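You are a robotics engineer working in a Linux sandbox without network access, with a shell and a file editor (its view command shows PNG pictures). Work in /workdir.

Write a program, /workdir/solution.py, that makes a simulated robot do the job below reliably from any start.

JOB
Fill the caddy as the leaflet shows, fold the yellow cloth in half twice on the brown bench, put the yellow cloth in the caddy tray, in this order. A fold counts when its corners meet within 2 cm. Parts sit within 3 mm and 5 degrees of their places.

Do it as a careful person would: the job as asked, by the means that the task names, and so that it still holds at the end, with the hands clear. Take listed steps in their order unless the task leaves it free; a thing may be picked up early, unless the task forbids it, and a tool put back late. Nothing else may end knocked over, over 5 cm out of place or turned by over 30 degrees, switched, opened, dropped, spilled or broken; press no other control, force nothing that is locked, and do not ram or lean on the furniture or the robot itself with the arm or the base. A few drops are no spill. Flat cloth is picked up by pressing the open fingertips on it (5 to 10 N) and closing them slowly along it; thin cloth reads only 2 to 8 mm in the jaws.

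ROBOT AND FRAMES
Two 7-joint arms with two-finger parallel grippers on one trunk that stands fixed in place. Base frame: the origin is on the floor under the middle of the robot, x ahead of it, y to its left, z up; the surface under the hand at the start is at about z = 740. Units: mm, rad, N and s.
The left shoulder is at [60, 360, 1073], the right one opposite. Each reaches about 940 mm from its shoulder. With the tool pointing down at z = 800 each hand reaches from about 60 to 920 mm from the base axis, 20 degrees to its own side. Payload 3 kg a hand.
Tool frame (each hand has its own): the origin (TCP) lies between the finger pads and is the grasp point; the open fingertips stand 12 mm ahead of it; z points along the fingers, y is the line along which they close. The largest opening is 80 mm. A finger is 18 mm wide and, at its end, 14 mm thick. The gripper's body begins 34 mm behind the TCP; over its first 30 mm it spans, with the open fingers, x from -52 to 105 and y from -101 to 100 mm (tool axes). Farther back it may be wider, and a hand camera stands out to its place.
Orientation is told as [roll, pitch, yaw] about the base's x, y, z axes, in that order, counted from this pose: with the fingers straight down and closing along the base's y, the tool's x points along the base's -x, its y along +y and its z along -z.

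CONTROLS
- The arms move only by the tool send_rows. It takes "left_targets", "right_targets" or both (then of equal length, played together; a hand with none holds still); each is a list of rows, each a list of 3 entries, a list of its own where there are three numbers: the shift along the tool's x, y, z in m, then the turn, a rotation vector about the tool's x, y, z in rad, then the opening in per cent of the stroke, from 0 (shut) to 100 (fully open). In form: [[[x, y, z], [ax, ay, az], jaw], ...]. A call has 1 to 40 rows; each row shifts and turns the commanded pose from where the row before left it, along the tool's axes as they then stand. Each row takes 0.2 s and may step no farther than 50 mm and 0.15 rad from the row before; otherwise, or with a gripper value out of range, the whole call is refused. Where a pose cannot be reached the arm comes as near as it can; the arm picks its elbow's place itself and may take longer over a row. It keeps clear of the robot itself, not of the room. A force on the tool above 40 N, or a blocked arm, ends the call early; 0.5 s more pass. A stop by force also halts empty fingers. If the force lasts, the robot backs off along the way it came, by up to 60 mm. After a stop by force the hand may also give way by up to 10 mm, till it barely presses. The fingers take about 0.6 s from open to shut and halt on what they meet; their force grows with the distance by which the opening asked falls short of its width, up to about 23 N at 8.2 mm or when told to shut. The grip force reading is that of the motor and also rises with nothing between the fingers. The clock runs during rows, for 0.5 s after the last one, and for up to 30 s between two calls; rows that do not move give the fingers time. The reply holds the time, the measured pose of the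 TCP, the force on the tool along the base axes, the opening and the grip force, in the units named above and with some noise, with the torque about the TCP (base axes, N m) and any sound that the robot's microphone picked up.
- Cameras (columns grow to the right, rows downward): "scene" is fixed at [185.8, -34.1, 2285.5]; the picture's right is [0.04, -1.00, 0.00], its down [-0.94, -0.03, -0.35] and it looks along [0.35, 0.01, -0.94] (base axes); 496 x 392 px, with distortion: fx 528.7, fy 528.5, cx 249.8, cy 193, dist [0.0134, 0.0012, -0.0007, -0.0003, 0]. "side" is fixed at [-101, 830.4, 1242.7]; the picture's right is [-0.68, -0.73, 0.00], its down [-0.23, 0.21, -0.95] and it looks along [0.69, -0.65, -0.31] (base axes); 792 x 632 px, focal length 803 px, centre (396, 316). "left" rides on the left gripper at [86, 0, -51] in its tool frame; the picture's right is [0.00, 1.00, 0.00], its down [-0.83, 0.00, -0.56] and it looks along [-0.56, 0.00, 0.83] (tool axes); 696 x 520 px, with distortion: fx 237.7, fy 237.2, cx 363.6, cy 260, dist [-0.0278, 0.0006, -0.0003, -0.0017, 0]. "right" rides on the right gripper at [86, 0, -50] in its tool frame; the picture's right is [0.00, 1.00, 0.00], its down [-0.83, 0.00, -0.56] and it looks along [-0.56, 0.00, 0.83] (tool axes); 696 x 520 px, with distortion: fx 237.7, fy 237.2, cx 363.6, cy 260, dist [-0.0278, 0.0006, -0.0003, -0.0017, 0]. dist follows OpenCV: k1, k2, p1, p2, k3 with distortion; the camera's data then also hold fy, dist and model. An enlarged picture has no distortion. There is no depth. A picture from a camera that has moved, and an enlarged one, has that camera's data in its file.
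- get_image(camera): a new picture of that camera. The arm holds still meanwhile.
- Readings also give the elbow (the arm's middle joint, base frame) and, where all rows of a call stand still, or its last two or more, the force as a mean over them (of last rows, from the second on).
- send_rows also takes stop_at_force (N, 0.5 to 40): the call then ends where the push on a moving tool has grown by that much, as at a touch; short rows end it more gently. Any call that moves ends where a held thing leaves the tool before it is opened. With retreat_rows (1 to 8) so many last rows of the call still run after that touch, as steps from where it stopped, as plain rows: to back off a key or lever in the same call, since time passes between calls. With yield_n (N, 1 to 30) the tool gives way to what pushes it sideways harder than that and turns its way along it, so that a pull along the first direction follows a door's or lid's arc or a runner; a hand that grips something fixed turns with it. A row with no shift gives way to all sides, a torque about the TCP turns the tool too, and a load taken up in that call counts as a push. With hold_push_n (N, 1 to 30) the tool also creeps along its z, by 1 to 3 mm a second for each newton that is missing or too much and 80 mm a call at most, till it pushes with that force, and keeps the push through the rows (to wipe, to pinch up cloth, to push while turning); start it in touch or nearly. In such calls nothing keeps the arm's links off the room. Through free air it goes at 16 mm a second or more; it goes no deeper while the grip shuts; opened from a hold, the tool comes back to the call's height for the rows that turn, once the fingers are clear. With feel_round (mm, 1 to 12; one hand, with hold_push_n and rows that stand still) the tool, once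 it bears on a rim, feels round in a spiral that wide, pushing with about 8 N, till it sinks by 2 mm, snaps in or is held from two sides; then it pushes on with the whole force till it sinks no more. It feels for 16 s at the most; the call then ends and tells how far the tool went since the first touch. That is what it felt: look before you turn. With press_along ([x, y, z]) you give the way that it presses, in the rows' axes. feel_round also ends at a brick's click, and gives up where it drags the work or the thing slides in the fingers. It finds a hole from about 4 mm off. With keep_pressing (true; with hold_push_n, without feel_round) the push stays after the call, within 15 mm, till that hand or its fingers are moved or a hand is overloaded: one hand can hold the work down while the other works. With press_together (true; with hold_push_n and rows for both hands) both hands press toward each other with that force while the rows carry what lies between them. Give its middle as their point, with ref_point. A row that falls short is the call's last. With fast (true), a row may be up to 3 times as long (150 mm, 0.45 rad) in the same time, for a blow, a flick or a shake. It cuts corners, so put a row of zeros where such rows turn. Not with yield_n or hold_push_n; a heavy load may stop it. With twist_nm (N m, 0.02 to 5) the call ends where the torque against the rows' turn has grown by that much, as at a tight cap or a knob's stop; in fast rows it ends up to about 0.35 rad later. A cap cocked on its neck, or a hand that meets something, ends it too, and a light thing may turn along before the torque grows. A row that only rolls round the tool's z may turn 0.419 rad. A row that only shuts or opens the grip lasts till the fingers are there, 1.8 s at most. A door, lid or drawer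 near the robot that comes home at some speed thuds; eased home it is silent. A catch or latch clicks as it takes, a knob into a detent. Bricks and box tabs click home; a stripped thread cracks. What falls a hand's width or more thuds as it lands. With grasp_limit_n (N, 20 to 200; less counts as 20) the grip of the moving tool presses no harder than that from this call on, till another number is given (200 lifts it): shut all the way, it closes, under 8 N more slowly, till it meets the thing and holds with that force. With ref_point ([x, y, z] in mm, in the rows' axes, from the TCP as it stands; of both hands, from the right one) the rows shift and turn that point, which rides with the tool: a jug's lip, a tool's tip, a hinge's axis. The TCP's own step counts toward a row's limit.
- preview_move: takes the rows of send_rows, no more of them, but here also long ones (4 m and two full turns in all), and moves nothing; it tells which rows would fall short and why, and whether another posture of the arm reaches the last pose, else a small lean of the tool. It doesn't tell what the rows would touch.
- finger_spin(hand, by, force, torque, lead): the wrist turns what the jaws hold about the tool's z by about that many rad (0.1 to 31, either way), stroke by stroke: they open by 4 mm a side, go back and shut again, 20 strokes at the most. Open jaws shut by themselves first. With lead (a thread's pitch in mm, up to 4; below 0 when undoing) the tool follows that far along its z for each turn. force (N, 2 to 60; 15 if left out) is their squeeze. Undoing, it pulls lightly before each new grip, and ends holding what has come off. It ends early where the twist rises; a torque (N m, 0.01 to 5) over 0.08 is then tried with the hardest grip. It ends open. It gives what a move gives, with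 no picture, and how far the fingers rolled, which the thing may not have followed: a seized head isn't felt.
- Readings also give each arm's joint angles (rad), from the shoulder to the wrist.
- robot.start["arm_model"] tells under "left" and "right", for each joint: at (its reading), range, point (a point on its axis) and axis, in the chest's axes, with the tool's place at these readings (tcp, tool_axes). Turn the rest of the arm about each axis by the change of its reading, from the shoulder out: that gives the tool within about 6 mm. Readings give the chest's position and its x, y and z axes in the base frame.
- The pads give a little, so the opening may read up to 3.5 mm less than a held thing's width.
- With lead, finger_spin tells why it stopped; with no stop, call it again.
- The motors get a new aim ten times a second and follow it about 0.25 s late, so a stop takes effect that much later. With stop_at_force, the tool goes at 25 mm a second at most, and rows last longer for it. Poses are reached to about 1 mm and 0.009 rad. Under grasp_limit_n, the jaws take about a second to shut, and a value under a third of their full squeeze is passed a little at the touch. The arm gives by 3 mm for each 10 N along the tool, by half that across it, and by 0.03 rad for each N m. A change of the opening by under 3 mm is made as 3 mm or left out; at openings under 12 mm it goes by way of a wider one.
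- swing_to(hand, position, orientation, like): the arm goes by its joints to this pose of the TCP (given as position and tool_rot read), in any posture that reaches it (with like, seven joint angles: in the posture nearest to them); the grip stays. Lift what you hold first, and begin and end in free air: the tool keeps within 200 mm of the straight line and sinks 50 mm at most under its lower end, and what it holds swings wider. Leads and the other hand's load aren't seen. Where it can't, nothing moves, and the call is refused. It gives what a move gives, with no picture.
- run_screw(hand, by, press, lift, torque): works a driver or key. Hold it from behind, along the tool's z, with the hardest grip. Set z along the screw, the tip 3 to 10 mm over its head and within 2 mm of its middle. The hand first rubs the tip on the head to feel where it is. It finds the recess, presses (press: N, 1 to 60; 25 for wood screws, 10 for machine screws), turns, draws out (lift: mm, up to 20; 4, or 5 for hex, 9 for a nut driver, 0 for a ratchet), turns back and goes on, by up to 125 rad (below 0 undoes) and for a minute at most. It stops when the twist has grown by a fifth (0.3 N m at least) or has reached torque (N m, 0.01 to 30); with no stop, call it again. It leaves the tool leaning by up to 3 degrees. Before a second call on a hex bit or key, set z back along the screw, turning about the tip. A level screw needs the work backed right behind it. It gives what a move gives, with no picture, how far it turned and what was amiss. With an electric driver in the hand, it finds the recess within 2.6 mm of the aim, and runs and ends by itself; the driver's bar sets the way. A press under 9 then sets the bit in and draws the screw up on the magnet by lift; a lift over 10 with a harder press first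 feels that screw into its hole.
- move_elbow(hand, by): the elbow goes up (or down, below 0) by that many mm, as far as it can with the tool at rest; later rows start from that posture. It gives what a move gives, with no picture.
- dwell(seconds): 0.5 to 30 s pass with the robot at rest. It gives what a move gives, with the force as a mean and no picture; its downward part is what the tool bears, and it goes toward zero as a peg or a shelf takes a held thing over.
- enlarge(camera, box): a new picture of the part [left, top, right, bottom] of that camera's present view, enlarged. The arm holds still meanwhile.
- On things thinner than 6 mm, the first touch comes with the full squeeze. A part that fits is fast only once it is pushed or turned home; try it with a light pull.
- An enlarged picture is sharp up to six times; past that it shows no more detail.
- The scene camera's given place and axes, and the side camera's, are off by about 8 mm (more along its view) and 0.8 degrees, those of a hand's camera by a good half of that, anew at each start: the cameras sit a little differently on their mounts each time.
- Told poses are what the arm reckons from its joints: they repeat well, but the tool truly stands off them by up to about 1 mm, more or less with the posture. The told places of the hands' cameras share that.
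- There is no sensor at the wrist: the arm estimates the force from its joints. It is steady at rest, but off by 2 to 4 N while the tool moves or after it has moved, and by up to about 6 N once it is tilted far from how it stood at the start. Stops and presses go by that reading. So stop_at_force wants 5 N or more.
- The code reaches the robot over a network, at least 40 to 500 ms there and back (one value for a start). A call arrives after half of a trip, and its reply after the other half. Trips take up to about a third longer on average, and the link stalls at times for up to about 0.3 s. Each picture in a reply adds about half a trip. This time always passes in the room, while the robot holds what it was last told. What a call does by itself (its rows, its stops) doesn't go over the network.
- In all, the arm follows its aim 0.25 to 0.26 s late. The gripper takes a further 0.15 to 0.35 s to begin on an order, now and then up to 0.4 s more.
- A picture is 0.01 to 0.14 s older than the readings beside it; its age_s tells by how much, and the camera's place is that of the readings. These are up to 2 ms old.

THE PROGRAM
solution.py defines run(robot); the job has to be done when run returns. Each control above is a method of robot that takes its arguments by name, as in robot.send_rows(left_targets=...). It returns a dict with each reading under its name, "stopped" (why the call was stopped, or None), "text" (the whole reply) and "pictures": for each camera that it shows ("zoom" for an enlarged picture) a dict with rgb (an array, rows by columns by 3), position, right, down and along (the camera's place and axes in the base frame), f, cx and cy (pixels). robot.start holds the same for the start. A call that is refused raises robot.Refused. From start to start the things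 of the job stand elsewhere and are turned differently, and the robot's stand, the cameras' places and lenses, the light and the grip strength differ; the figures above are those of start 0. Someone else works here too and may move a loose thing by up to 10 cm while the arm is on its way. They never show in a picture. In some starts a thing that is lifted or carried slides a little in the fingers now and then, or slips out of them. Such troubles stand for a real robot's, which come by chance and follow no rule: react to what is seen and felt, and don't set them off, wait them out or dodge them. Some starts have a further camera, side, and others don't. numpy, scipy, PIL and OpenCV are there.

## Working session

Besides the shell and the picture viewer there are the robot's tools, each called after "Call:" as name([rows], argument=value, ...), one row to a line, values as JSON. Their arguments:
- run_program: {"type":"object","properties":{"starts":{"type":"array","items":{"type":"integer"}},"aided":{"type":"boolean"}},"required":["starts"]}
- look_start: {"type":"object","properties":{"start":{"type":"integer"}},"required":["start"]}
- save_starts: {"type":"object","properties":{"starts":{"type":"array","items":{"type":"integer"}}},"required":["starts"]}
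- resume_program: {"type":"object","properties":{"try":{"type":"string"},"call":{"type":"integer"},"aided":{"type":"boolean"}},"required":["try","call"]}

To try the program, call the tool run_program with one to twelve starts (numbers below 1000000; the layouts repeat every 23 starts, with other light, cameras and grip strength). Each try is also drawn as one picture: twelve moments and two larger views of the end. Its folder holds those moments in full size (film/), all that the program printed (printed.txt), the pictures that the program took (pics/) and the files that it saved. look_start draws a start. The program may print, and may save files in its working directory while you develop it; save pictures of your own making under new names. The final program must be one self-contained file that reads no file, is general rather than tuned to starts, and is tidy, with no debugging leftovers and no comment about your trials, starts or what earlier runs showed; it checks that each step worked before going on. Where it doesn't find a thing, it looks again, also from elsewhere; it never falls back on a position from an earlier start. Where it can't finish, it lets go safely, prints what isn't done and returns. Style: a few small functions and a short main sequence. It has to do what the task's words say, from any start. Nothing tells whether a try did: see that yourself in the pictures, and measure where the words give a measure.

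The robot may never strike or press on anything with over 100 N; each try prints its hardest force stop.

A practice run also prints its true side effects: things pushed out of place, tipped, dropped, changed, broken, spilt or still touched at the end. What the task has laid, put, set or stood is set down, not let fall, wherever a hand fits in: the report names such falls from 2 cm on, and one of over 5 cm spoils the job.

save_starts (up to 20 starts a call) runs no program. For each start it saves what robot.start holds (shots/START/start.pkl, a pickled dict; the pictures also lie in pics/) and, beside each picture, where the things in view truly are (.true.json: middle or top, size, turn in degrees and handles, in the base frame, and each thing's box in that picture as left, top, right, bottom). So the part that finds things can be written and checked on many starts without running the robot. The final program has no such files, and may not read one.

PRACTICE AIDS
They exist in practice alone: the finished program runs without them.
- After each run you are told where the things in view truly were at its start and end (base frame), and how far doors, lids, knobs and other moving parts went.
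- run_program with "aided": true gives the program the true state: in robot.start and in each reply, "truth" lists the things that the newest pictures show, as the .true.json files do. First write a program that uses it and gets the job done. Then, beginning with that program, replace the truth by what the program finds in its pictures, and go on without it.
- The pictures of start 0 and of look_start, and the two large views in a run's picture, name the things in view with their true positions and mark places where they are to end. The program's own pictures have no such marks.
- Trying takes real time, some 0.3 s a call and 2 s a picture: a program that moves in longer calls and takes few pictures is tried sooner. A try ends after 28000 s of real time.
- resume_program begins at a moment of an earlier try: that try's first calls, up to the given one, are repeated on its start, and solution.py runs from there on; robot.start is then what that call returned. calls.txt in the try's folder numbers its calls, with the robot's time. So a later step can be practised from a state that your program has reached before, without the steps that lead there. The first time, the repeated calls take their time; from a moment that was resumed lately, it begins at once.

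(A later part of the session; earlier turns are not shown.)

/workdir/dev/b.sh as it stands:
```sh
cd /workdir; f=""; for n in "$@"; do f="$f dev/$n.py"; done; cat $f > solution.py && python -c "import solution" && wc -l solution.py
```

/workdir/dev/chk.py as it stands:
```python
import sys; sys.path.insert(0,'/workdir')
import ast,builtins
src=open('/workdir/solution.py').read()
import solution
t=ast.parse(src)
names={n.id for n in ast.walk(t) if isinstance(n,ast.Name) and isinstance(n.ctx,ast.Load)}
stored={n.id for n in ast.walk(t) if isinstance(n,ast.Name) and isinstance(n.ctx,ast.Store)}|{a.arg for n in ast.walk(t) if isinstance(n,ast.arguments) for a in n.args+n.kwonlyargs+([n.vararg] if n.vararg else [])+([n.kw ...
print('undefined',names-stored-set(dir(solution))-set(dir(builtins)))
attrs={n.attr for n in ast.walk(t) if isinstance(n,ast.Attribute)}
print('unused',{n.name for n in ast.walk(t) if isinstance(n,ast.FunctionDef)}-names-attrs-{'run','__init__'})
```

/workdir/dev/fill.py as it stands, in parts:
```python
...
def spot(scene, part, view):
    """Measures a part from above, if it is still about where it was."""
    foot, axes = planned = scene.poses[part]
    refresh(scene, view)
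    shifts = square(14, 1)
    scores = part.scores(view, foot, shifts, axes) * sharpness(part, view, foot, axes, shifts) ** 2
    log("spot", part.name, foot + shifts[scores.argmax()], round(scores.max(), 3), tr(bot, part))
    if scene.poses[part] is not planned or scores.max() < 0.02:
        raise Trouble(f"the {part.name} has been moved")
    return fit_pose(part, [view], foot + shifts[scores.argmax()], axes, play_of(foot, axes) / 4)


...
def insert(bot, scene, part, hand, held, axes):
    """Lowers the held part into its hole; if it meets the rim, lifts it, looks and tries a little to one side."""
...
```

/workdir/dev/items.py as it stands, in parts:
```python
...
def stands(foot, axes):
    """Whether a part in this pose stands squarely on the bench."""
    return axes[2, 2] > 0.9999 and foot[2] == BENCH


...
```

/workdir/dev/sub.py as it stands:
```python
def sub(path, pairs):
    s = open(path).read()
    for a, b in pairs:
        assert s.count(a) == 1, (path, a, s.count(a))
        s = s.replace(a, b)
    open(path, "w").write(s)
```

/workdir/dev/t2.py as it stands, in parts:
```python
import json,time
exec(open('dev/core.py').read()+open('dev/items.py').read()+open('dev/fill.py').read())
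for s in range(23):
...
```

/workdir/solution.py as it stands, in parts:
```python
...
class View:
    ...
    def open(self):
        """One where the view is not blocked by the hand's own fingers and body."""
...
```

```bash
cd /workdir; sed -n 321,620p dev/cloth.py
```

```text
    follow(bot, hold.lift, step=35)
    hold.stretch(bot)
    front, late, end, stroke = (scene.lane(x, hold.span + 15) + z * UP for x, z in ((-80, 315), (158, 40), (245, 10), (285, 7)))
    follow(bot, [hold.pose(front)] * 4, step=24)
    follow(bot, [hold.pose(front - 168 * UP), hold.pose(late, 0.12), hold.pose(end, 0.25)], within=40, step=24)
    held = {h: (hold.side(h, end + [25, 0, 0]), bot.gap(h)) for h in HANDS}
    log("laid", gaps(bot), trc(bot))
    bot.both({h: [(None, None, 26)] for h in HANDS})
    bot.both(paths([hold.pose(stroke, 0.25, 26)]), step=14)
    follow(bot, [raised(bot, 140)], within=40)
    return held


def drag_out(bot, scene, hand):
    """Lifts the cloth with the one hand that holds it, and lays it out along the bench; returns where it let go."""
    withdraw(bot, other(hand))
    stations = [at(bot.pos(hand), max(bot.pos(hand)[2], BENCH + 330)), scene.lane(90) + [0, -150, 400], scene.lane(130) + [0, 215, 30]]
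    poses = [{hand: (*within_reach(hand, place, aim(bearing(hand, place), 0.35)), 0)} for place in stations]
    follow(bot, [{hand: raised(bot, 120)[hand]}] + poses, step=30)
    bot.grip(hand, 60)
    return {hand: (bot.pos(hand), 0)}


def shake_out(bot, scene, cloth, places):
    """Takes the cloth with one hand, at the first of the places that it reaches, and lays it anew."""
    for place, hand in product(places, HANDS):
        spots = cloth.spots_near(hand, place, bearing(hand, place) + SIDE[hand] * 0.8, scene.front)
        for _, grip, _ in stances(hand, scene, spots)[:12:6]:
            approach = [{other(hand): parked(other(hand)), **standing({hand: grip}, z, PINCH)} for z in (170, 140, 0)]
            if bot.reaches(paths(approach)):
                log("shake")
                follow(bot, approach[:2])
                pinch(bot, cloth, {hand: grip})
                return drag_out(bot, scene, hand)
    raise Trouble("the cloth is out of reach")


def open_out(bot, scene, cloth, held, doubt):
    """One step toward a flat cloth; doubt counts the steps that have not helped. Returns where the hands let go."""
    if cloth.level > BENCH:
        return shake_out(bot, scene, cloth, [cloth.middle])
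    unwind(bot)
    pairs = [] if cloth.area < 0.4 * SIZE ** 2 and doubt % 3 == 2 else tip_pairs(cloth, held, doubt)
    hold = next((hold for hold in opening_holds(scene, cloth, pairs, held, doubt) if bot.reaches(hold.way)), None)
    if hold:
        return spread(bot, scene, cloth, hold)
    last = np.mean([cloth.middle] + [place for place, _ in held.values()], 0)
    tips = sorted(cloth.tips(), key=lambda tip: -norm(tip[0] - last) - CHANCE.uniform(0, 60) - 40 * tip[1])
    return shake_out(bot, scene, cloth, [tip for tip, _ in tips] + [cloth.middle])


# ---------------------------------------------------------------- folding and stowing

ELBOW_OUT = [-0.3, 0.7, 0.6, 2.4, -2.4, 0.7, 1.0]


def slide(bot, cloth, poses):
    """Presses the fingertips lightly on the cloth at the first of the poses, and slides it along the others."""
    def lifted(pose, height):
        return {h: (position + height * UP, axes, opening) for h, (position, axes, opening) in pose.items()}

    follow(bot, [lifted(poses[0], 140)] * 2)
    check_unmoved(bot, "left", cloth)
    follow(bot, [lifted(poses[0], 11)] * 2, step=30)
    rows = bot.rows(paths([lifted(pose, 11) for pose in poses[1:]]), 9, 0.09)
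    rest = [[[0, 0, 0], [0, 0, 0], poses[0]["left"][2] / 0.8]]
    bot.play({h: 12 * rest + rows[h] + 2 * rest for h in rows}, hold_push_n=9)
    bot.both(paths([lifted(poses[-1], 120)]))
    log("slid", trc(bot))


def steer(bot, cloth, way):
    """Slides the folded cloth with the open left hand through [(place, yaw), ...]; returns the last place."""
    slide(bot, cloth, [{"left": tool_at(at(place, BENCH), aim(yaw), 80)} for place, yaw in way])
    return way[-1][0]


def turn_round(bot, scene, cloth):
    """Turns the doubled cloth by a right angle, so that its open side is on the left; returns where it then lies."""
    heading, square_on = heading_of(*cloth.corners()[:2]), -np.pi / 2 - 0.035
    return steer(bot, cloth, [(cloth.middle, heading), (scene.lane(180, 200), heading), (scene.lane(180, 200), square_on),
                              (scene.lane(175, 137), square_on)])


def is_doubled(cloth):
    return norm(np.subtract(*cloth.corners()[:2])) < 0.75 * SIZE


def overhang_for(cloth):
    """How far the cloth is to stand out over the bench's front: the thicker it is, the less it droops."""
    return np.interp(cloth.area / SIZE ** 2, (0.3, 0.45, 0.55, 0.7), (22, 18, 18, 17))


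def slide_out(bot, scene, cloth):
    """Slides the cloth till its near edge overhangs the bench's front; returns where it then lies."""
    near = cloth.corners()[:2]
    heading = heading_of(*near)
    if is_doubled(cloth):
        return steer(bot, cloth, [(near.mean(0) + 60 * ahead(heading), heading), (scene.lane(60 - overhang_for(cloth), 137), 0)])
    outward = (norm(near[0] - near[1]) / 2 - 16) * vec(1, -1)[:, None]
    ends = (near.mean(0) + 42 * ahead(heading), heading), (scene.lane(42 - overhang_for(cloth)), 0)
    slide(bot, cloth, [{h: tool_at(at(point, BENCH), cloth_axes(h, yaw, 0.17)) for h, point in zip(HANDS, middle + outward * ahead(yaw + np.pi / 2))}
                       for middle, yaw in ends])
    return scene.lane(130)


def overhangs(scene, cloth):
    """Whether the cloth's near edge is ready to be taken from the front; a single layer droops, and shows less of its overhang."""
    left, right = cloth.corners()[:2]
    log("overhang", round(scene.front - left[0], 1), round(scene.front - right[0], 1))
    least = 10 if is_doubled(cloth) else -3
    return all(least < scene.front - x < overhang_for(cloth) + 7 for x in (left[0], right[0])) and right[1] > scene.caddy[1] + 205


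def clipping(points, height, lean, opening=0.0):
    """Poses of hands that lean back, with the tips of their lower fingers this high over the points {hand: point}."""
    ys = [point[1] for point in points.values()]
    tilts = {h: (0.15 * (np.ptp(ys) < 150) - SIDE[h] * np.mean(ys) / 1200) * (len(points) > 1) for h in points}
    axes = {h: cloth_axes(h, 0, tilts[h], lean) for h in points}
    shift = opening / 2 * vec(np.cos(lean), 0, np.sin(lean))
    return {h: (at(point, BENCH + height) + shift - 12 * axes[h][:, 2], axes[h], opening) for h, point in points.items()}


def shifted(points, x, outward=0.0):
    return {h: point + [x, SIDE[h] * outward, 0] for h, point in points.items()}


def clip(bot, cloth, points, leans):
    """Takes an edge that overhangs the bench by its faces, hand by hand: the lower finger lifts it, the upper one closes on it.

    Returns the lean, out of those given, that the arms allow."""
    for hand, (position, axes, _) in list(clipping(shifted(points, -60), 150, leans[0], 64).items())[::-1]:
        bot.swing(hand, position + [0, 50 * SIDE[hand], 0], axes, ELBOW_OUT)
    check_unmoved(bot, "right", cloth)
    ways = {lean: [clipping(shifted(points, x), -30, lean, 64) for x in (-55, -6)] for lean in leans}
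    lean = next((lean for lean in leans if bot.reaches(paths(ways[lean]))), None)
    if lean is None:
        raise Trouble("the edge of the cloth is out of reach")
    follow(bot, ways[lean][:1] * 2)
    follow(bot, ways[lean][1:] * 2, step=15)
    for hand in points:
        follow(bot, [{hand: clipping(points, 3, lean, 54)[hand]}] * 2, step=10)
        follow(bot, [{hand: clipping(points, 3, lean, opening)[hand]} for opening in (44, 34, 24, 15, 7, 0, 0, 0)])
        log("posture", hand, vec(*bot.state[hand + "_joint angles"]), bot.state[hand + "_elbow"], bot.pos(hand) - clipping(points, 3, lean)[hand][0])
    log("clipped", lean, gaps(bot), [p[:2].round(1) for p in points.values()], trc(bot))
    return lean


def unclip(bot, points, height, lean):
    follow(bot, [clipping(points, height, lean, 28)] * 4)
    follow(bot, [clipping(shifted(points, -50), height - 4, lean - 0.2, 28)], within=30, step=10)
    follow(bot, [clipping(shifted(points, -60, 20), 150, 0.4, 28)])


def fold(bot, scene, cloth):
    """Lifts the cloth by its overhanging end, draws the other end onto the bench, and lays the first back on it.

    Returns where it then lies."""
    doubled, corners = is_doubled(cloth), cloth.corners()[:2]
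    along, inset = unit(cloth.corners()[[3, 2]] - corners), vec((0, -16, 0), (0, 32 if doubled else 16, 0))
    depth = (scene.front - 3 - corners[:, :1]) / along[:, :1]
    clips = dict(zip(HANDS, corners + depth * along + inset))
    log("depth", depth.ravel(), corners[:, :2].round(1).tolist())
    lean = clip(bot, cloth, clips, (0.7, 0.6, 0.5))
    if min(map(bot.gap, HANDS)) < (2.4 if doubled else 1.0):
        unclip(bot, clips, 3, lean)
        raise Trouble("a layer was left out")
    follow(bot, [clipping(clips, 40, lean), clipping(shifted(clips, -20), 200, 0.4), clipping(shifted(clips, -67), 290, 0.3)]
           + [clipping(shifted(clips, -67), 200, 0.3)] * 3, step=20, spin=0.1)
    log("hang", gaps(bot), trc(bot))
    follow(bot, [clipping(shifted(clips, 163), 90, 0.4), clipping(shifted(clips, 282 if doubled else 298), 47, 0.5)], within=25, step=18)
    follow(bot, [clipping(shifted(clips, 185), 138, 0.17)] * 2, within=25, step=14, spin=0.08)
    under = vec(*[Outline(bot.look(h), clips[h], reach=125).corners()[k] for k, h in enumerate(HANDS)])
    log("apex", under[:, :2].round(1).tolist(), gaps(bot), trc(bot))
    if norm(under - corners - [40, 0, 0]).max() > 55:
        under = corners + [40, 0, 0]
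    fall_back = vec(20, 0.5, 0) if doubled else vec(23.5, 3, 0)
    left, right = under + (inset + fall_back) @ turn(heading_of(*under) * UP).T
    goal = {"left": right + min(norm(left - right), norm(clips["left"] - clips["right"]) + 2) * unit(left - right), "right": right}
    follow(bot, [clipping(shifted(goal, 70), 90, 0.5), clipping(shifted(goal, 20), 45, lean)] + [clipping(goal, 18, lean)] * 2, step=12, spin=0.08)
    log("laid", gaps(bot), [p[:2].round(1) for p in goal.values()], [(bot.pos(h) - clipping(goal, 18, lean)[h][0]).round(1) for h in HANDS], trc(bot))
    unclip(bot, goal, 18, lean)
    return under.mean(0) + [80, 0, 0]


def clip_point(cloth):
    """Where the near edge of the twice folded cloth is taken: beside its open corner."""
    left, right = cloth.corners()[:2]
    return left + 45 * unit(right - left)


def into_tray(scene, y, z, lean, opening=0.0):
    """The right hand's pose, turned to face left, with the tip of its lower finger over the tray."""
    tray = scene.tray - [35, 0, 0]
    tilt = np.clip((12 - min(spare_reach("right", tray + [0, dy, 30], aim(np.pi)) for dy in (-90, 190))) / 170, 0, 0.25)
    axes = turn([lean, 0, 0]) @ aim(np.pi, -tilt)
    return {"right": (tray + [0, y, z] + opening / 2 * vec(0, np.cos(lean), np.sin(lean)) - 12 * axes[:, 2], axes, opening)}


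def stow(bot, scene, cloth):
    """Takes all layers of the folded cloth where it overhangs the bench, and draws it over the tray's left wall."""
    point = {"right": vec(scene.front - 3, clip_point(cloth)[1], BENCH)}
    withdraw(bot, "left")
    lean = clip(bot, cloth, point, (0.8, 0.7, 0.6))
    if bot.gap("right") < 3.6:
        unclip(bot, point, 3, lean)
        raise Trouble("a layer was left out")
    follow(bot, [clipping(point, 40, lean), clipping(shifted(point, 40), 210, 0.1)] + [into_tray(scene, 190, 205, 0.1)] * 4, step=18, spin=0.11)
    log("hang", gaps(bot), trc(bot))
    way = (190, 150, 0.1), (130, 115, 0.15), (70, 78, 0.2), (-5, 36, 0.25), (-50, 17, 0.25), (-50, 17, 0.25)
    follow(bot, [into_tray(scene, *place) for place in way], step=12)
    log("laid", gaps(bot), trc(bot))
    follow(bot, [into_tray(scene, -50, 17, 0.25, 22)] * 4)
    follow(bot, [into_tray(scene, *place, 22) for place in ((-74, 30, 0.25), (-85, 60, 0.25), (-85, 180, 0.1))], step=10)
    return scene.lane(160)


def corners_meet(bot, cloth):
    """Looks closely at the open corner of the twice folded cloth, on the bench or in the tray."""
    hand, k, offset, yaw = ("left", 0, (30, -30, 140), -np.pi / 4) if cloth.level == BENCH else ("right", 1, (-25, 35, 165), np.pi / 2)
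    corner = cloth.corners()[k]
    follow(bot, [{hand: (*within_reach(hand, corner + offset, aim(yaw)), 80)}] * 2, within=np.inf)
    apart = stagger(bot.look(hand, corner + 0.15 * (cloth.middle - corner) + square(45, 45)), cloth, k)
    log("CLOSE", round(apart, 1), rel(bot))
    return apart < 17.5


def recover(bot, scene):
    """Lays down whatever cloth a hand still holds; returns where it let go."""
    for hand in HANDS:
        if holds_cloth(bot, hand):
            try:
                return drag_out(bot, scene, hand)
            except Trouble as trouble:
                log("TROUBLE in recover", trouble)
    return {}


WHOLE, HALF = (SIZE - 24, SIZE + 24), (SIZE / 2 - 24, SIZE / 2 + 18)


def is_stowed(bot, scene, cloth):
    """Whether the cloth lies inside the tray, still folded."""
    return scene.over_tray(cloth.rim).all() and 0.18 < cloth.area / SIZE ** 2 < 0.31 and corners_meet(bot, cloth)


def next_step(bot, scene, cloth, folds, tries):
    """What is to be done next with a cloth that has got so many folds; it is opened out unless it looks as they should leave it."""
    if cloth.level > BENCH:
        return None if folds == 2 and is_stowed(bot, scene, cloth) else open_out
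    if tries > 5:
        return open_out
    if folds == 1 and cloth.oblong(WHOLE, HALF):
        return turn_round
    if folds == 0 and cloth.lies_open(drooping=tries > 0) or folds == 1 and cloth.oblong(HALF, WHOLE):
        return fold if tries > 0 and overhangs(scene, cloth) else slide_out
    if folds == 2 and cloth.oblong(HALF, HALF) and (tries > 0 or corners_meet(bot, cloth)):
        return stow if overhangs(scene, cloth) else slide_out
    return open_out


def fold_and_stow(bot, scene):
    """Opens the cloth out, folds it twice and puts it in the tray; looks after each step, and starts over where one has failed."""
    folds, tries, near, held, best, doubt, in_tray = DEV_FOLDS, 0, scene.cloth, {}, 0, 0, False
    for _ in range(STEPS):
        cloth, near = in_tray and see_tray(bot, scene) or see_cloth(bot, scene, near), scene.lane(160)
        try:
            step = next_step(bot, scene, cloth, folds, tries)
            log("STATE", folds, step and step.__name__, tries, doubt, rel(bot))
            tries, in_tray = tries + 1, step == stow or cloth.level > BENCH
            if step is None:
                return
            if step == open_out:
                folds, tries = 0, 0
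                best, doubt = (cloth.area, 0) if cloth.area > 1.06 * best else (0.95 * best, doubt + 1)
                held = open_out(bot, scene, cloth, held, doubt)
            else:
                near = step(bot, scene, cloth)
            if step == fold:
                folds, tries, held, best = folds + 1, 0, {}, 0
        except Trouble as trouble:
            log("TROUBLE", trouble, gaps(bot), trc(bot))
            held = recover(bot, scene) or held
    raise Trouble("the cloth is not folded")


STEPS = 60
DEV_FOLDS = None
```

```bash
cd /workdir; python - <<'E'
import sys; sys.path.insert(0,'dev')
from sub import sub
sub('dev/fill.py',[("scores.max() < 0.02:","scores.max() < (0.06 if stands(foot, axes) else 0.02):")])
E
sh dev/b.sh core items fill cloth full dbg; python dev/chk.py
```

```text
2000 solution.py
undefined set()
unused {'on_level'}
```

Call:
run_program(starts=[80,81,82,83,84,85,86,88,89,90,91,92], aided=true)

```text
start 80: the program ran to its end; ended at 27 s after 20 calls; force stops 0; side effects: none; picture: runs/068_start80/film.png
truly, at the start (base frame, mm): door oil bottle middle [671.0, 570.0, 790.0], turned -112.0 degrees; round wax brush middle [740.0, 459.0, 800.0], turned -117.0 degrees; touch-up pen middle [815.0, 274.0, 796.0], turned -76.0 degrees; small wax tin middle [756.0, 542.0, 761.0], turned 43.0 degrees; filler stick middle [604.0, 452.0, 779.0], turned 12.0 degrees; lock graphite puffer middle [752.0, 323.0, 788.0], turned 53.0 degrees; yellow cloth middle [826.0, 71.0, 761.0], its own corners [[770.0, 47.0, 744.0], [864.0, -26.0, 762.0], [808.0, 36.0, 800.0], [810.0, 220.0, 741.0]], 22% lying open; brown bench top [871.0, 50.0, 740.0], turned -90.0 degrees; caddy tray top [790.0, -270.0, 748.0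], turned -90.0 degrees; plywood caddy middle [730.0, -270.0, 762.0], turned -90.0 degrees
truly, at the end (base frame, mm): door oil bottle middle [671.0, 570.0, 790.0], turned -112.0 degrees; round wax brush middle [740.0, 459.0, 800.0], turned -117.0 degrees; touch-up pen middle [815.0, 274.0, 796.0], turned -76.0 degrees; small wax tin middle [756.0, 542.0, 761.0], turned 43.0 degrees; filler stick middle [604.0, 452.0, 779.0], turned 12.0 degrees; lock graphite puffer middle [752.0, 323.0, 788.0], turned 53.0 degrees; yellow cloth middle [826.0, 71.0, 761.0], its own corners [[770.0, 47.0, 744.0], [864.0, -26.0, 762.0], [808.0, 36.0, 800.0], [810.0, 220.0, 741.0]], 22% lying open; brown bench top [871.0, 50.0, 740.0], turned -90.0 degrees; caddy tray top [790.0, -270.0, 748.0], turned -90.0 degrees

NameError: name 'bot' is not defined. Did you mean: 'Bot'?

start 81: the program ran to its end; ended at 32 s after 20 calls; force stops 0; side effects: none; picture: runs/068_start81/film.png
truly, at the start (base frame, mm): door oil bottle middle [580.0, 206.0, 790.0], turned 114.0 degrees; round wax brush middle [640.0, 213.0, 800.0], turned -95.0 degrees; touch-up pen middle [682.0, 278.0, 796.0], turned -63.0 degrees; small wax tin middle [747.0, 190.0, 761.0], turned 97.0 degrees; filler stick middle [826.0, 345.0, 779.0], turned -176.0 degrees; lock graphite puffer middle [822.0, 207.0, 788.0], turned 142.0 degrees; yellow cloth middle [805.0, 23.0, 763.0], its own corners [[746.0, 23.0, 741.0], [790.0, -97.0, 741.0], [774.0, 8.0, 805.0], [857.0, 162.0, 741.0]], 22% lying open; brown bench top [871.0, -50.0, 740.0], turned -90.0 degrees; caddy tray top [790.0, -370.0, 748.0], turned -90.0 degrees; plywood caddy middle [730.0, -370.0, 762.0], turned -90.0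 degrees
truly, at the end (base frame, mm): door oil bottle middle [580.0, 206.0, 790.0], turned 114.0 degrees; round wax brush middle [640.0, 213.0, 800.0], turned -95.0 degrees; touch-up pen middle [682.0, 278.0, 796.0], turned -63.0 degrees; small wax tin middle [747.0, 190.0, 761.0], turned 97.0 degrees; filler stick middle [826.0, 345.0, 779.0], turned -176.0 degrees; lock graphite puffer middle [822.0, 207.0, 788.0], turned 142.0 degrees; yellow cloth middle [805.0, 23.0, 763.0], its own corners [[746.0, 23.0, 741.0], [790.0, -97.0, 741.0], [774.0, 8.0, 805.0], [857.0, 162.0, 741.0]], 22% lying open; brown bench top [871.0, -50.0, 740.0], turned -90.0 degrees; caddy tray top [790.0, -370.0, 748.0], turned -90.0 degrees

NameError: name 'bot' is not defined. Did you mean: 'Bot'?

start 82: the program ran to its end; ended at 27 s after 20 calls; force stops 0; side effects: none; picture: runs/068_start82/film.png
truly, at the start (base frame, mm): door oil bottle middle [816.0, 440.0, 790.0], turned 172.0 degrees; round wax brush middle [861.0, 507.0, 800.0], turned -51.0 degrees; touch-up pen middle [744.0, 390.0, 796.0], turned -126.0 degrees; small wax tin middle [565.0, 453.0, 761.0], turned -119.0 degrees; filler stick middle [720.0, 521.0, 779.0], turned 25.0 degrees; lock graphite puffer middle [674.0, 582.0, 788.0], turned -133.0 degrees; yellow cloth middle [722.0, 199.0, 766.0], its own corners [[676.0, 191.0, 747.0], [703.0, 76.0, 741.0], [670.0, 160.0, 741.0], [735.0, 334.0, 741.0]], 18% lying open; brown bench top [871.0, 150.0, 740.0], turned -90.0 degrees; caddy tray top [790.0, -170.0, 748.0], turned -90.0 degrees
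truly, at the end (base frame, mm): door oil bottle middle [816.0, 440.0, 790.0], turned 172.0 degrees; round wax brush middle [861.0, 507.0, 800.0], turned -51.0 degrees; touch-up pen middle [744.0, 390.0, 796.0], turned -126.0 degrees; small wax tin middle [565.0, 453.0, 761.0], turned -119.0 degrees; filler stick middle [720.0, 521.0, 779.0], turned 25.0 degrees; lock graphite puffer middle [674.0, 582.0, 788.0], turned -133.0 degrees; yellow cloth middle [722.0, 199.0, 766.0], its own corners [[676.0, 191.0, 747.0], [703.0, 76.0, 741.0], [670.0, 160.0, 741.0], [735.0, 334.0, 741.0]], 18% lying open; brown bench top [871.0, 150.0, 740.0], turned -90.0 degrees; caddy tray top [790.0, -170.0, 748.0], turned -90.0 degrees

NameError: name 'bot' is not defined. Did you mean: 'Bot'?

start 83: the program ran to its end; ended at 29 s after 20 calls; force stops 0; side effects: none; picture: runs/068_start83/film.png
truly, at the start (base frame, mm): door oil bottle middle [688.0, 123.0, 790.0], turned -47.0 degrees; round wax brush middle [815.0, 254.0, 800.0], turned -75.0 degrees; touch-up pen middle [625.0, 250.0, 796.0], turned -126.0 degrees; small wax tin middle [649.0, 434.0, 761.0], turned -164.0 degrees; filler stick middle [744.0, 197.0, 779.0], turned 146.0 degrees; lock graphite puffer middle [947.0, 333.0, 788.0], turned 168.0 degrees; yellow cloth middle [810.0, 0.0, 763.0], its own corners [[760.0, 15.0, 741.0], [781.0, -98.0, 741.0], [766.0, -8.0, 788.0], [823.0, 125.0, 741.0]], 20% lying open; brown bench top [871.0, -50.0, 740.0], turned -90.0 degrees; caddy tray top [790.0, -370.0, 748.0], turned -90.0 degrees; plywood caddy middle [730.0, -370.0, 762.0], turned -90.0 degrees
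truly, at the end (base frame, mm): door oil bottle middle [688.0, 123.0, 790.0], turned -47.0 degrees; round wax brush middle [815.0, 254.0, 800.0], turned -75.0 degrees; touch-up pen middle [625.0, 250.0, 796.0], turned -126.0 degrees; small wax tin middle [649.0, 434.0, 761.0], turned -164.0 degrees; filler stick middle [744.0, 197.0, 779.0], turned 146.0 degrees; lock graphite puffer middle [947.0, 333.0, 788.0], turned 168.0 degrees; yellow cloth middle [810.0, 0.0, 763.0], its own corners [[760.0, 15.0, 741.0], [781.0, -98.0, 741.0], [766.0, -8.0, 788.0], [823.0, 125.0, 741.0]], 20% lying open; brown bench top [871.0, -50.0, 740.0], turned -90.0 degrees; caddy tray top [790.0, -370.0, 748.0], turned -90.0 degrees; leaflet middle [1055.0, -36.0, 873.0], turned -79.0 degrees

NameError: name 'bot' is not defined. Did you mean: 'Bot'?

start 84: the program ran to its end; ended at 29 s after 20 calls; force stops 0; side effects: none; picture: runs/068_start84/film.png
truly, at the start (base frame, mm): door oil bottle middle [751.0, 535.0, 790.0], turned -33.0 degrees; round wax brush middle [701.0, 457.0, 800.0], turned -58.0 degrees; touch-up pen middle [832.0, 325.0, 796.0], turned -97.0 degrees; small wax tin middle [835.0, 401.0, 761.0], turned -174.0 degrees; filler stick middle [702.0, 299.0, 779.0], turned 119.0 degrees; lock graphite puffer middle [603.0, 422.0, 788.0], turned -23.0 degrees; yellow cloth middle [792.0, 101.0, 762.0], its own corners [[739.0, 96.0, 747.0], [760.0, -27.0, 741.0], [739.0, 74.0, 778.0], [770.0, 215.0, 741.0]], 22% lying open; brown bench top [871.0, 50.0, 740.0], turned -90.0 degrees; caddy tray top [790.0, -270.0, 748.0], turned -90.0 degrees
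truly, at the end (base frame, mm): door oil bottle middle [751.0, 535.0, 790.0], turned -33.0 degrees; round wax brush middle [701.0, 457.0, 800.0], turned -58.0 degrees; touch-up pen middle [832.0, 325.0, 796.0], turned -97.0 degrees; small wax tin middle [835.0, 401.0, 761.0], turned -174.0 degrees; filler stick middle [702.0, 299.0, 779.0], turned 119.0 degrees; lock graphite puffer middle [603.0, 422.0, 788.0], turned -23.0 degrees; yellow cloth middle [792.0, 101.0, 762.0], its own corners [[739.0, 96.0, 747.0], [760.0, -27.0, 741.0], [739.0, 74.0, 778.0], [770.0, 215.0, 741.0]], 22% lying open; brown bench top [871.0, 50.0, 740.0], turned -90.0 degrees; caddy tray top [790.0, -270.0, 748.0], turned -90.0 degrees

NameError: name 'bot' is not defined. Did you mean: 'Bot'?

start 85: the program ran to its end; ended at 35 s after 20 calls; force stops 0; side effects: none; picture: runs/068_start85/film.png
truly, at the start (base frame, mm): door oil bottle middle [628.0, 163.0, 790.0], turned -49.0 degrees; round wax brush middle [688.0, 315.0, 800.0], turned -87.0 degrees; touch-up pen middle [577.0, 240.0, 796.0], turned -128.0 degrees; small wax tin middle [674.0, 444.0, 761.0], turned -62.0 degrees; filler stick middle [834.0, 347.0, 779.0], turned -80.0 degrees; lock graphite puffer middle [887.0, 232.0, 788.0], turned -124.0 degrees; yellow cloth middle [695.0, 4.0, 761.0], its own corners [[649.0, 16.0, 741.0], [654.0, -103.0, 745.0], [647.0, 14.0, 781.0], [762.0, 127.0, 741.0]], 22% lying open; brown bench top [871.0, -50.0, 740.0], turned -90.0 degrees; caddy tray top [790.0, -370.0, 748.0], turned -90.0 degrees; plywood caddy middle [730.0, -370.0, 762.0], turned -90.0 degrees
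truly, at the end (base frame, mm): door oil bottle middle [628.0, 163.0, 790.0], turned -49.0 degrees; round wax brush middle [688.0, 315.0, 800.0], turned -87.0 degrees; touch-up pen middle [577.0, 240.0, 796.0], turned -128.0 degrees; small wax tin middle [674.0, 444.0, 761.0], turned -62.0 degrees; filler stick middle [834.0, 347.0, 779.0], turned -80.0 degrees; lock graphite puffer middle [887.0, 232.0, 788.0], turned -124.0 degrees; yellow cloth middle [695.0, 4.0, 761.0], its own corners [[649.0, 16.0, 741.0], [654.0, -103.0, 745.0], [647.0, 14.0, 781.0], [762.0, 127.0, 741.0]], 22% lying open; brown bench top [871.0, -50.0, 740.0], turned -90.0 degrees; caddy tray top [790.0, -370.0, 748.0], turned -90.0 degrees

NameError: name 'bot' is not defined. Did you mean: 'Bot'?

start 86: the program ran to its end; ended at 25 s after 20 calls; force stops 0; side effects: none; picture: runs/068_start86/film.png
truly, at the start (base frame, mm): door oil bottle middle [656.0, 343.0, 790.0], turned 177.0 degrees; round wax brush middle [775.0, 303.0, 800.0], turned -95.0 degrees; touch-up pen middle [831.0, 265.0, 796.0], turned -99.0 degrees; small wax tin middle [605.0, 482.0, 761.0], turned -32.0 degrees; filler stick middle [658.0, 190.0, 779.0], turned 37.0 degrees; lock graphite puffer middle [755.0, 372.0, 788.0], turned 153.0 degrees; yellow cloth middle [718.0, 75.0, 764.0], its own corners [[668.0, 64.0, 741.0], [692.0, -48.0, 741.0], [684.0, 62.0, 806.0], [768.0, 203.0, 741.0]], 20% lying open; brown bench top [871.0, 50.0, 740.0], turned -90.0 degrees; caddy tray top [790.0, -270.0, 748.0], turned -90.0 degrees; plywood caddy middle [730.0, -270.0, 762.0], turned -90.0 degrees
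truly, at the end (base frame, mm): door oil bottle middle [656.0, 343.0, 790.0], turned 177.0 degrees; round wax brush middle [775.0, 303.0, 800.0], turned -95.0 degrees; touch-up pen middle [831.0, 265.0, 796.0], turned -99.0 degrees; small wax tin middle [605.0, 482.0, 761.0], turned -32.0 degrees; filler stick middle [658.0, 190.0, 779.0], turned 37.0 degrees; lock graphite puffer middle [755.0, 372.0, 788.0], turned 153.0 degrees; yellow cloth middle [718.0, 75.0, 764.0], its own corners [[668.0, 64.0, 741.0], [692.0, -48.0, 741.0], [684.0, 62.0, 806.0], [768.0, 203.0, 741.0]], 20% lying open; brown bench top [871.0, 50.0, 740.0], turned -90.0 degrees; caddy tray top [790.0, -270.0, 748.0], turned -90.0 degrees

NameError: name 'bot' is not defined. Did you mean: 'Bot'?

start 88: the program ran to its end; ended at 35 s after 20 calls; force stops 0; side effects: none; picture: runs/068_start88/film.png
truly, at the start (base frame, mm): door oil bottle middle [831.0, 237.0, 790.0], turned 115.0 degrees; round wax brush middle [792.0, 361.0, 800.0], turned -80.0 degrees; touch-up pen middle [709.0, 292.0, 796.0], turned -56.0 degrees; small wax tin middle [873.0, 365.0, 761.0], turned -159.0 degrees; filler stick middle [622.0, 168.0, 779.0], turned 96.0 degrees; lock graphite puffer middle [725.0, 355.0, 788.0], turned 108.0 degrees; yellow cloth middle [811.0, 60.0, 761.0], its own corners [[758.0, 71.0, 741.0], [786.0, -53.0, 741.0], [802.0, 21.0, 790.0], [858.0, 211.0, 741.0]], 27% lying open; brown bench top [871.0, 0.0, 740.0], turned -90.0 degrees; caddy tray top [790.0, -320.0, 748.0], turned -90.0 degrees; plywood caddy middle [730.0, -320.0, 762.0], turned -90.0 degrees
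truly, at the end (base frame, mm): door oil bottle middle [831.0, 237.0, 790.0], turned 115.0 degrees; round wax brush middle [792.0, 361.0, 800.0], turned -80.0 degrees; touch-up pen middle [709.0, 292.0, 796.0], turned -56.0 degrees; small wax tin middle [873.0, 365.0, 761.0], turned -159.0 degrees; filler stick middle [622.0, 168.0, 779.0], turned 96.0 degrees; lock graphite puffer middle [725.0, 355.0, 788.0], turned 108.0 degrees; yellow cloth middle [811.0, 60.0, 761.0], its own corners [[758.0, 71.0, 741.0], [786.0, -53.0, 741.0], [802.0, 21.0, 790.0], [858.0, 211.0, 741.0]], 27% lying open; brown bench top [871.0, 0.0, 740.0], turned -90.0 degrees; caddy tray top [790.0, -320.0, 748.0], turned -90.0 degrees; leaflet middle [1088.0, -69.0, 873.0], turned -98.0 degrees; plywood caddy middle [730.0, -320.0, 762.0], turned -90.0 degrees

NameError: name 'bot' is not defined. Did you mean: 'Bot'?

start 89: the program ran to its end; ended at 31 s after 20 calls; force stops 0; side effects: none; picture: runs/068_start89/film.png
truly, at the start (base frame, mm): door oil bottle middle [668.0, 224.0, 790.0], turned 37.0 degrees; round wax brush middle [819.0, 240.0, 800.0], turned -74.0 degrees; touch-up pen middle [620.0, 95.0, 796.0], turned -89.0 degrees; small wax tin middle [778.0, 328.0, 761.0], turned -58.0 degrees; filler stick middle [557.0, 246.0, 779.0], turned 5.0 degrees; lock graphite puffer middle [918.0, 139.0, 788.0], turned 166.0 degrees; yellow cloth middle [776.0, -45.0, 765.0], its own corners [[730.0, -50.0, 741.0], [805.0, -153.0, 741.0], [735.0, -80.0, 798.0], [777.0, 100.0, 755.0]], 22% lying open; brown bench top [871.0, -150.0, 740.0], turned -90.0 degrees; caddy tray top [790.0, -470.0, 748.0], turned -90.0 degrees; plywood caddy middle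 [730.0, -470.0, 762.0], turned -90.0 degrees
truly, at the end (base frame, mm): door oil bottle middle [668.0, 224.0, 790.0], turned 37.0 degrees; round wax brush middle [819.0, 240.0, 800.0], turned -74.0 degrees; touch-up pen middle [620.0, 95.0, 796.0], turned -89.0 degrees; small wax tin middle [778.0, 328.0, 761.0], turned -58.0 degrees; filler stick middle [557.0, 246.0, 779.0], turned 5.0 degrees; lock graphite puffer middle [918.0, 139.0, 788.0], turned 166.0 degrees; yellow cloth middle [776.0, -45.0, 765.0], its own corners [[730.0, -50.0, 741.0], [805.0, -153.0, 741.0], [735.0, -80.0, 798.0], [777.0, 100.0, 755.0]], 22% lying open; brown bench top [871.0, -150.0, 740.0], turned -90.0 degrees; caddy tray top [790.0, -470.0, 748.0], turned -90.0 degrees

NameError: name 'bot' is not defined. Did you mean: 'Bot'?

start 90: the program ran to its end; ended at 26 s after 20 calls; force stops 0; side effects: none; picture: runs/068_start90/film.png
truly, at the start (base frame, mm): door oil bottle middle [630.0, 335.0, 790.0], turned -153.0 degrees; round wax brush middle [889.0, 409.0, 800.0], turned -55.0 degrees; touch-up pen middle [598.0, 237.0, 796.0], turned -53.0 degrees; small wax tin middle [633.0, 456.0, 761.0], turned 56.0 degrees; filler stick middle [829.0, 500.0, 779.0], turned -72.0 degrees; lock graphite puffer middle [577.0, 182.0, 788.0], turned -62.0 degrees; yellow cloth middle [762.0, 162.0, 765.0], its own corners [[719.0, 179.0, 741.0], [722.0, 49.0, 741.0], [711.0, 163.0, 803.0], [842.0, 287.0, 749.0]], 21% lying open; brown bench top [871.0, 50.0, 740.0], turned -90.0 degrees; caddy tray top [790.0, -270.0, 748.0], turned -90.0 degrees; plywood caddy middle [730.0, -270.0, 762.0], turned -90.0 degrees; leaflet middle [1060.0, -72.0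, 873.0], turned -86.0 degrees
truly, at the end (base frame, mm): door oil bottle middle [630.0, 335.0, 790.0], turned -153.0 degrees; round wax brush middle [889.0, 409.0, 800.0], turned -55.0 degrees; touch-up pen middle [598.0, 237.0, 796.0], turned -53.0 degrees; small wax tin middle [633.0, 456.0, 761.0], turned 56.0 degrees; filler stick middle [829.0, 500.0, 779.0], turned -72.0 degrees; lock graphite puffer middle [577.0, 182.0, 788.0], turned -62.0 degrees; yellow cloth middle [762.0, 162.0, 765.0], its own corners [[719.0, 179.0, 741.0], [722.0, 49.0, 741.0], [711.0, 163.0, 803.0], [842.0, 287.0, 749.0]], 21% lying open; brown bench top [871.0, 50.0, 740.0], turned -90.0 degrees; caddy tray top [790.0, -270.0, 748.0], turned -90.0 degrees

NameError: name 'bot' is not defined. Did you mean: 'Bot'?

start 91: the program ran to its end; ended at 29 s after 20 calls; force stops 0; side effects: none; picture: runs/068_start91/film.png
truly, at the start (base frame, mm): door oil bottle middle [857.0, 320.0, 790.0], turned 163.0 degrees; round wax brush middle [669.0, 414.0, 800.0], turned -70.0 degrees; touch-up pen middle [728.0, 329.0, 796.0], turned -118.0 degrees; small wax tin middle [724.0, 541.0, 761.0], turned 94.0 degrees; filler stick middle [576.0, 241.0, 779.0], turned 105.0 degrees; lock graphite puffer middle [795.0, 526.0, 788.0], turned -88.0 degrees; yellow cloth middle [773.0, 58.0, 766.0], its own corners [[725.0, 67.0, 741.0], [738.0, -61.0, 741.0], [714.0, 34.0, 775.0], [806.0, 196.0, 741.0]], 21% lying open; brown bench top [871.0, 50.0, 740.0], turned -90.0 degrees; caddy tray top [790.0, -270.0, 748.0], turned -90.0 degrees; plywood caddy middle [730.0, -270.0, 762.0], turned -90.0 degrees
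truly, at the end (base frame, mm): door oil bottle middle [857.0, 320.0, 790.0], turned 163.0 degrees; round wax brush middle [669.0, 414.0, 800.0], turned -70.0 degrees; touch-up pen middle [728.0, 329.0, 796.0], turned -118.0 degrees; small wax tin middle [724.0, 541.0, 761.0], turned 94.0 degrees; filler stick middle [576.0, 241.0, 779.0], turned 105.0 degrees; lock graphite puffer middle [795.0, 526.0, 788.0], turned -88.0 degrees; yellow cloth middle [773.0, 58.0, 766.0], its own corners [[725.0, 67.0, 741.0], [738.0, -61.0, 741.0], [714.0, 34.0, 775.0], [806.0, 196.0, 741.0]], 21% lying open; brown bench top [871.0, 50.0, 740.0], turned -90.0 degrees; caddy tray top [790.0, -270.0, 748.0], turned -90.0 degrees; leaflet middle [1061.0, 85.0, 873.0], turned -89.0 degrees

NameError: name 'bot' is not defined. Did you mean: 'Bot'?

start 92: the program ran to its end; ended at 40 s after 20 calls; force stops 0; side effects: none; picture: runs/068_start92/film.png
truly, at the start (base frame, mm): door oil bottle middle [622.0, 206.0, 790.0], turned 21.0 degrees; round wax brush middle [637.0, 292.0, 800.0], turned -100.0 degrees; touch-up pen middle [712.0, 299.0, 796.0], turned -69.0 degrees; small wax tin middle [884.0, 330.0, 761.0], turned 20.0 degrees; filler stick middle [684.0, 346.0, 779.0], turned 173.0 degrees; lock graphite puffer middle [798.0, 405.0, 788.0], turned -1.0 degrees; yellow cloth middle [791.0, 4.0, 765.0], its own corners [[752.0, -11.0, 741.0], [830.0, -107.0, 746.0], [752.0, -44.0, 779.0], [753.0, 143.0, 741.0]], 20% lying open; brown bench top [871.0, 0.0, 740.0], turned -90.0 degrees; caddy tray top [790.0, -320.0, 748.0], turned -90.0 degrees; plywood caddy middle [730.0, -320.0, 762.0], turned -90.0 degrees
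truly, at the end (base frame, mm): door oil bottle middle [622.0, 206.0, 790.0], turned 21.0 degrees; round wax brush middle [637.0, 292.0, 800.0], turned -100.0 degrees; touch-up pen middle [712.0, 299.0, 796.0], turned -69.0 degrees; small wax tin middle [884.0, 330.0, 761.0], turned 20.0 degrees; filler stick middle [684.0, 346.0, 779.0], turned 173.0 degrees; lock graphite puffer middle [798.0, 405.0, 788.0], turned -1.0 degrees; yellow cloth middle [791.0, 4.0, 765.0], its own corners [[752.0, -11.0, 741.0], [830.0, -107.0, 746.0], [752.0, -44.0, 779.0], [753.0, 143.0, 741.0]], 20% lying open; brown bench top [871.0, 0.0, 740.0], turned -90.0 degrees; caddy tray top [790.0, -320.0, 748.0], turned -90.0 degrees

NameError: name 'bot' is not defined. Did you mean: 'Bot'?
```

```bash
cd /workdir; cat > dev/chk.py <<'E'
import symtable, builtins, sys, ast
src = open('/workdir/solution.py').read()
top = symtable.symtable(src, 'solution.py', 'exec')
defined = {s.get_name() for s in top.get_symbols() if s.is_assigned() or s.is_imported() or s.is_namespace()}
bad = set()
def walk(t, path):
    for s in t.get_symbols():
        if s.is_global() and s.is_referenced() and s.get_name() not in defined and not hasattr(builtins, s.get_name()):
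            bad.add((path, s.get_name()))
    for c in t.get_children():
        walk(c, path + '.' + c.get_name())
walk(top, '')
print('undefined', bad)
tree = ast.parse(src)
used = {n.id for n in ast.walk(tree) if isinstance(n, ast.Name) and isinstance(n.ctx, ast.Load)} | {n.attr for n in ast.walk(tree) if isinstance(n, ast.Attribute)}
names = defined | {n.name for n in ast.walk(tree) if isinstance(n, ast.FunctionDef)}
print('unused', {n for n in names if n not in used and not n.startswith('__') and n != 'run'})
for f in ast.walk(tree):
    if isinstance(f, ast.FunctionDef):
        loads = {n.id for n in ast.walk(f) if isinstance(n, ast.Name) and isinstance(n.ctx, ast.Load)}
        stores = {n.id for n in ast.walk(f) if isinstance(n, ast.Name) and isinstance(n.ctx, ast.Store)} | {a.arg for a in f.args.args}
        idle = stores - loads - {'_', 'self'}
        if idle and '-v' in sys.argv:
            print(f.name, idle)
E
python dev/chk.py; sed -i 's/round(scores.max(), 3), tr(bot, part))/round(scores.max(), 3), tr(BOT[0], part))/' dev/fill.py; sh dev/b.sh core items fill cloth full dbg; python dev/chk.py
```

```text
undefined {('.spot', 'bot')}
unused {'on_level'}
2000 solution.py
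undefined set()
unused {'on_level'}
```

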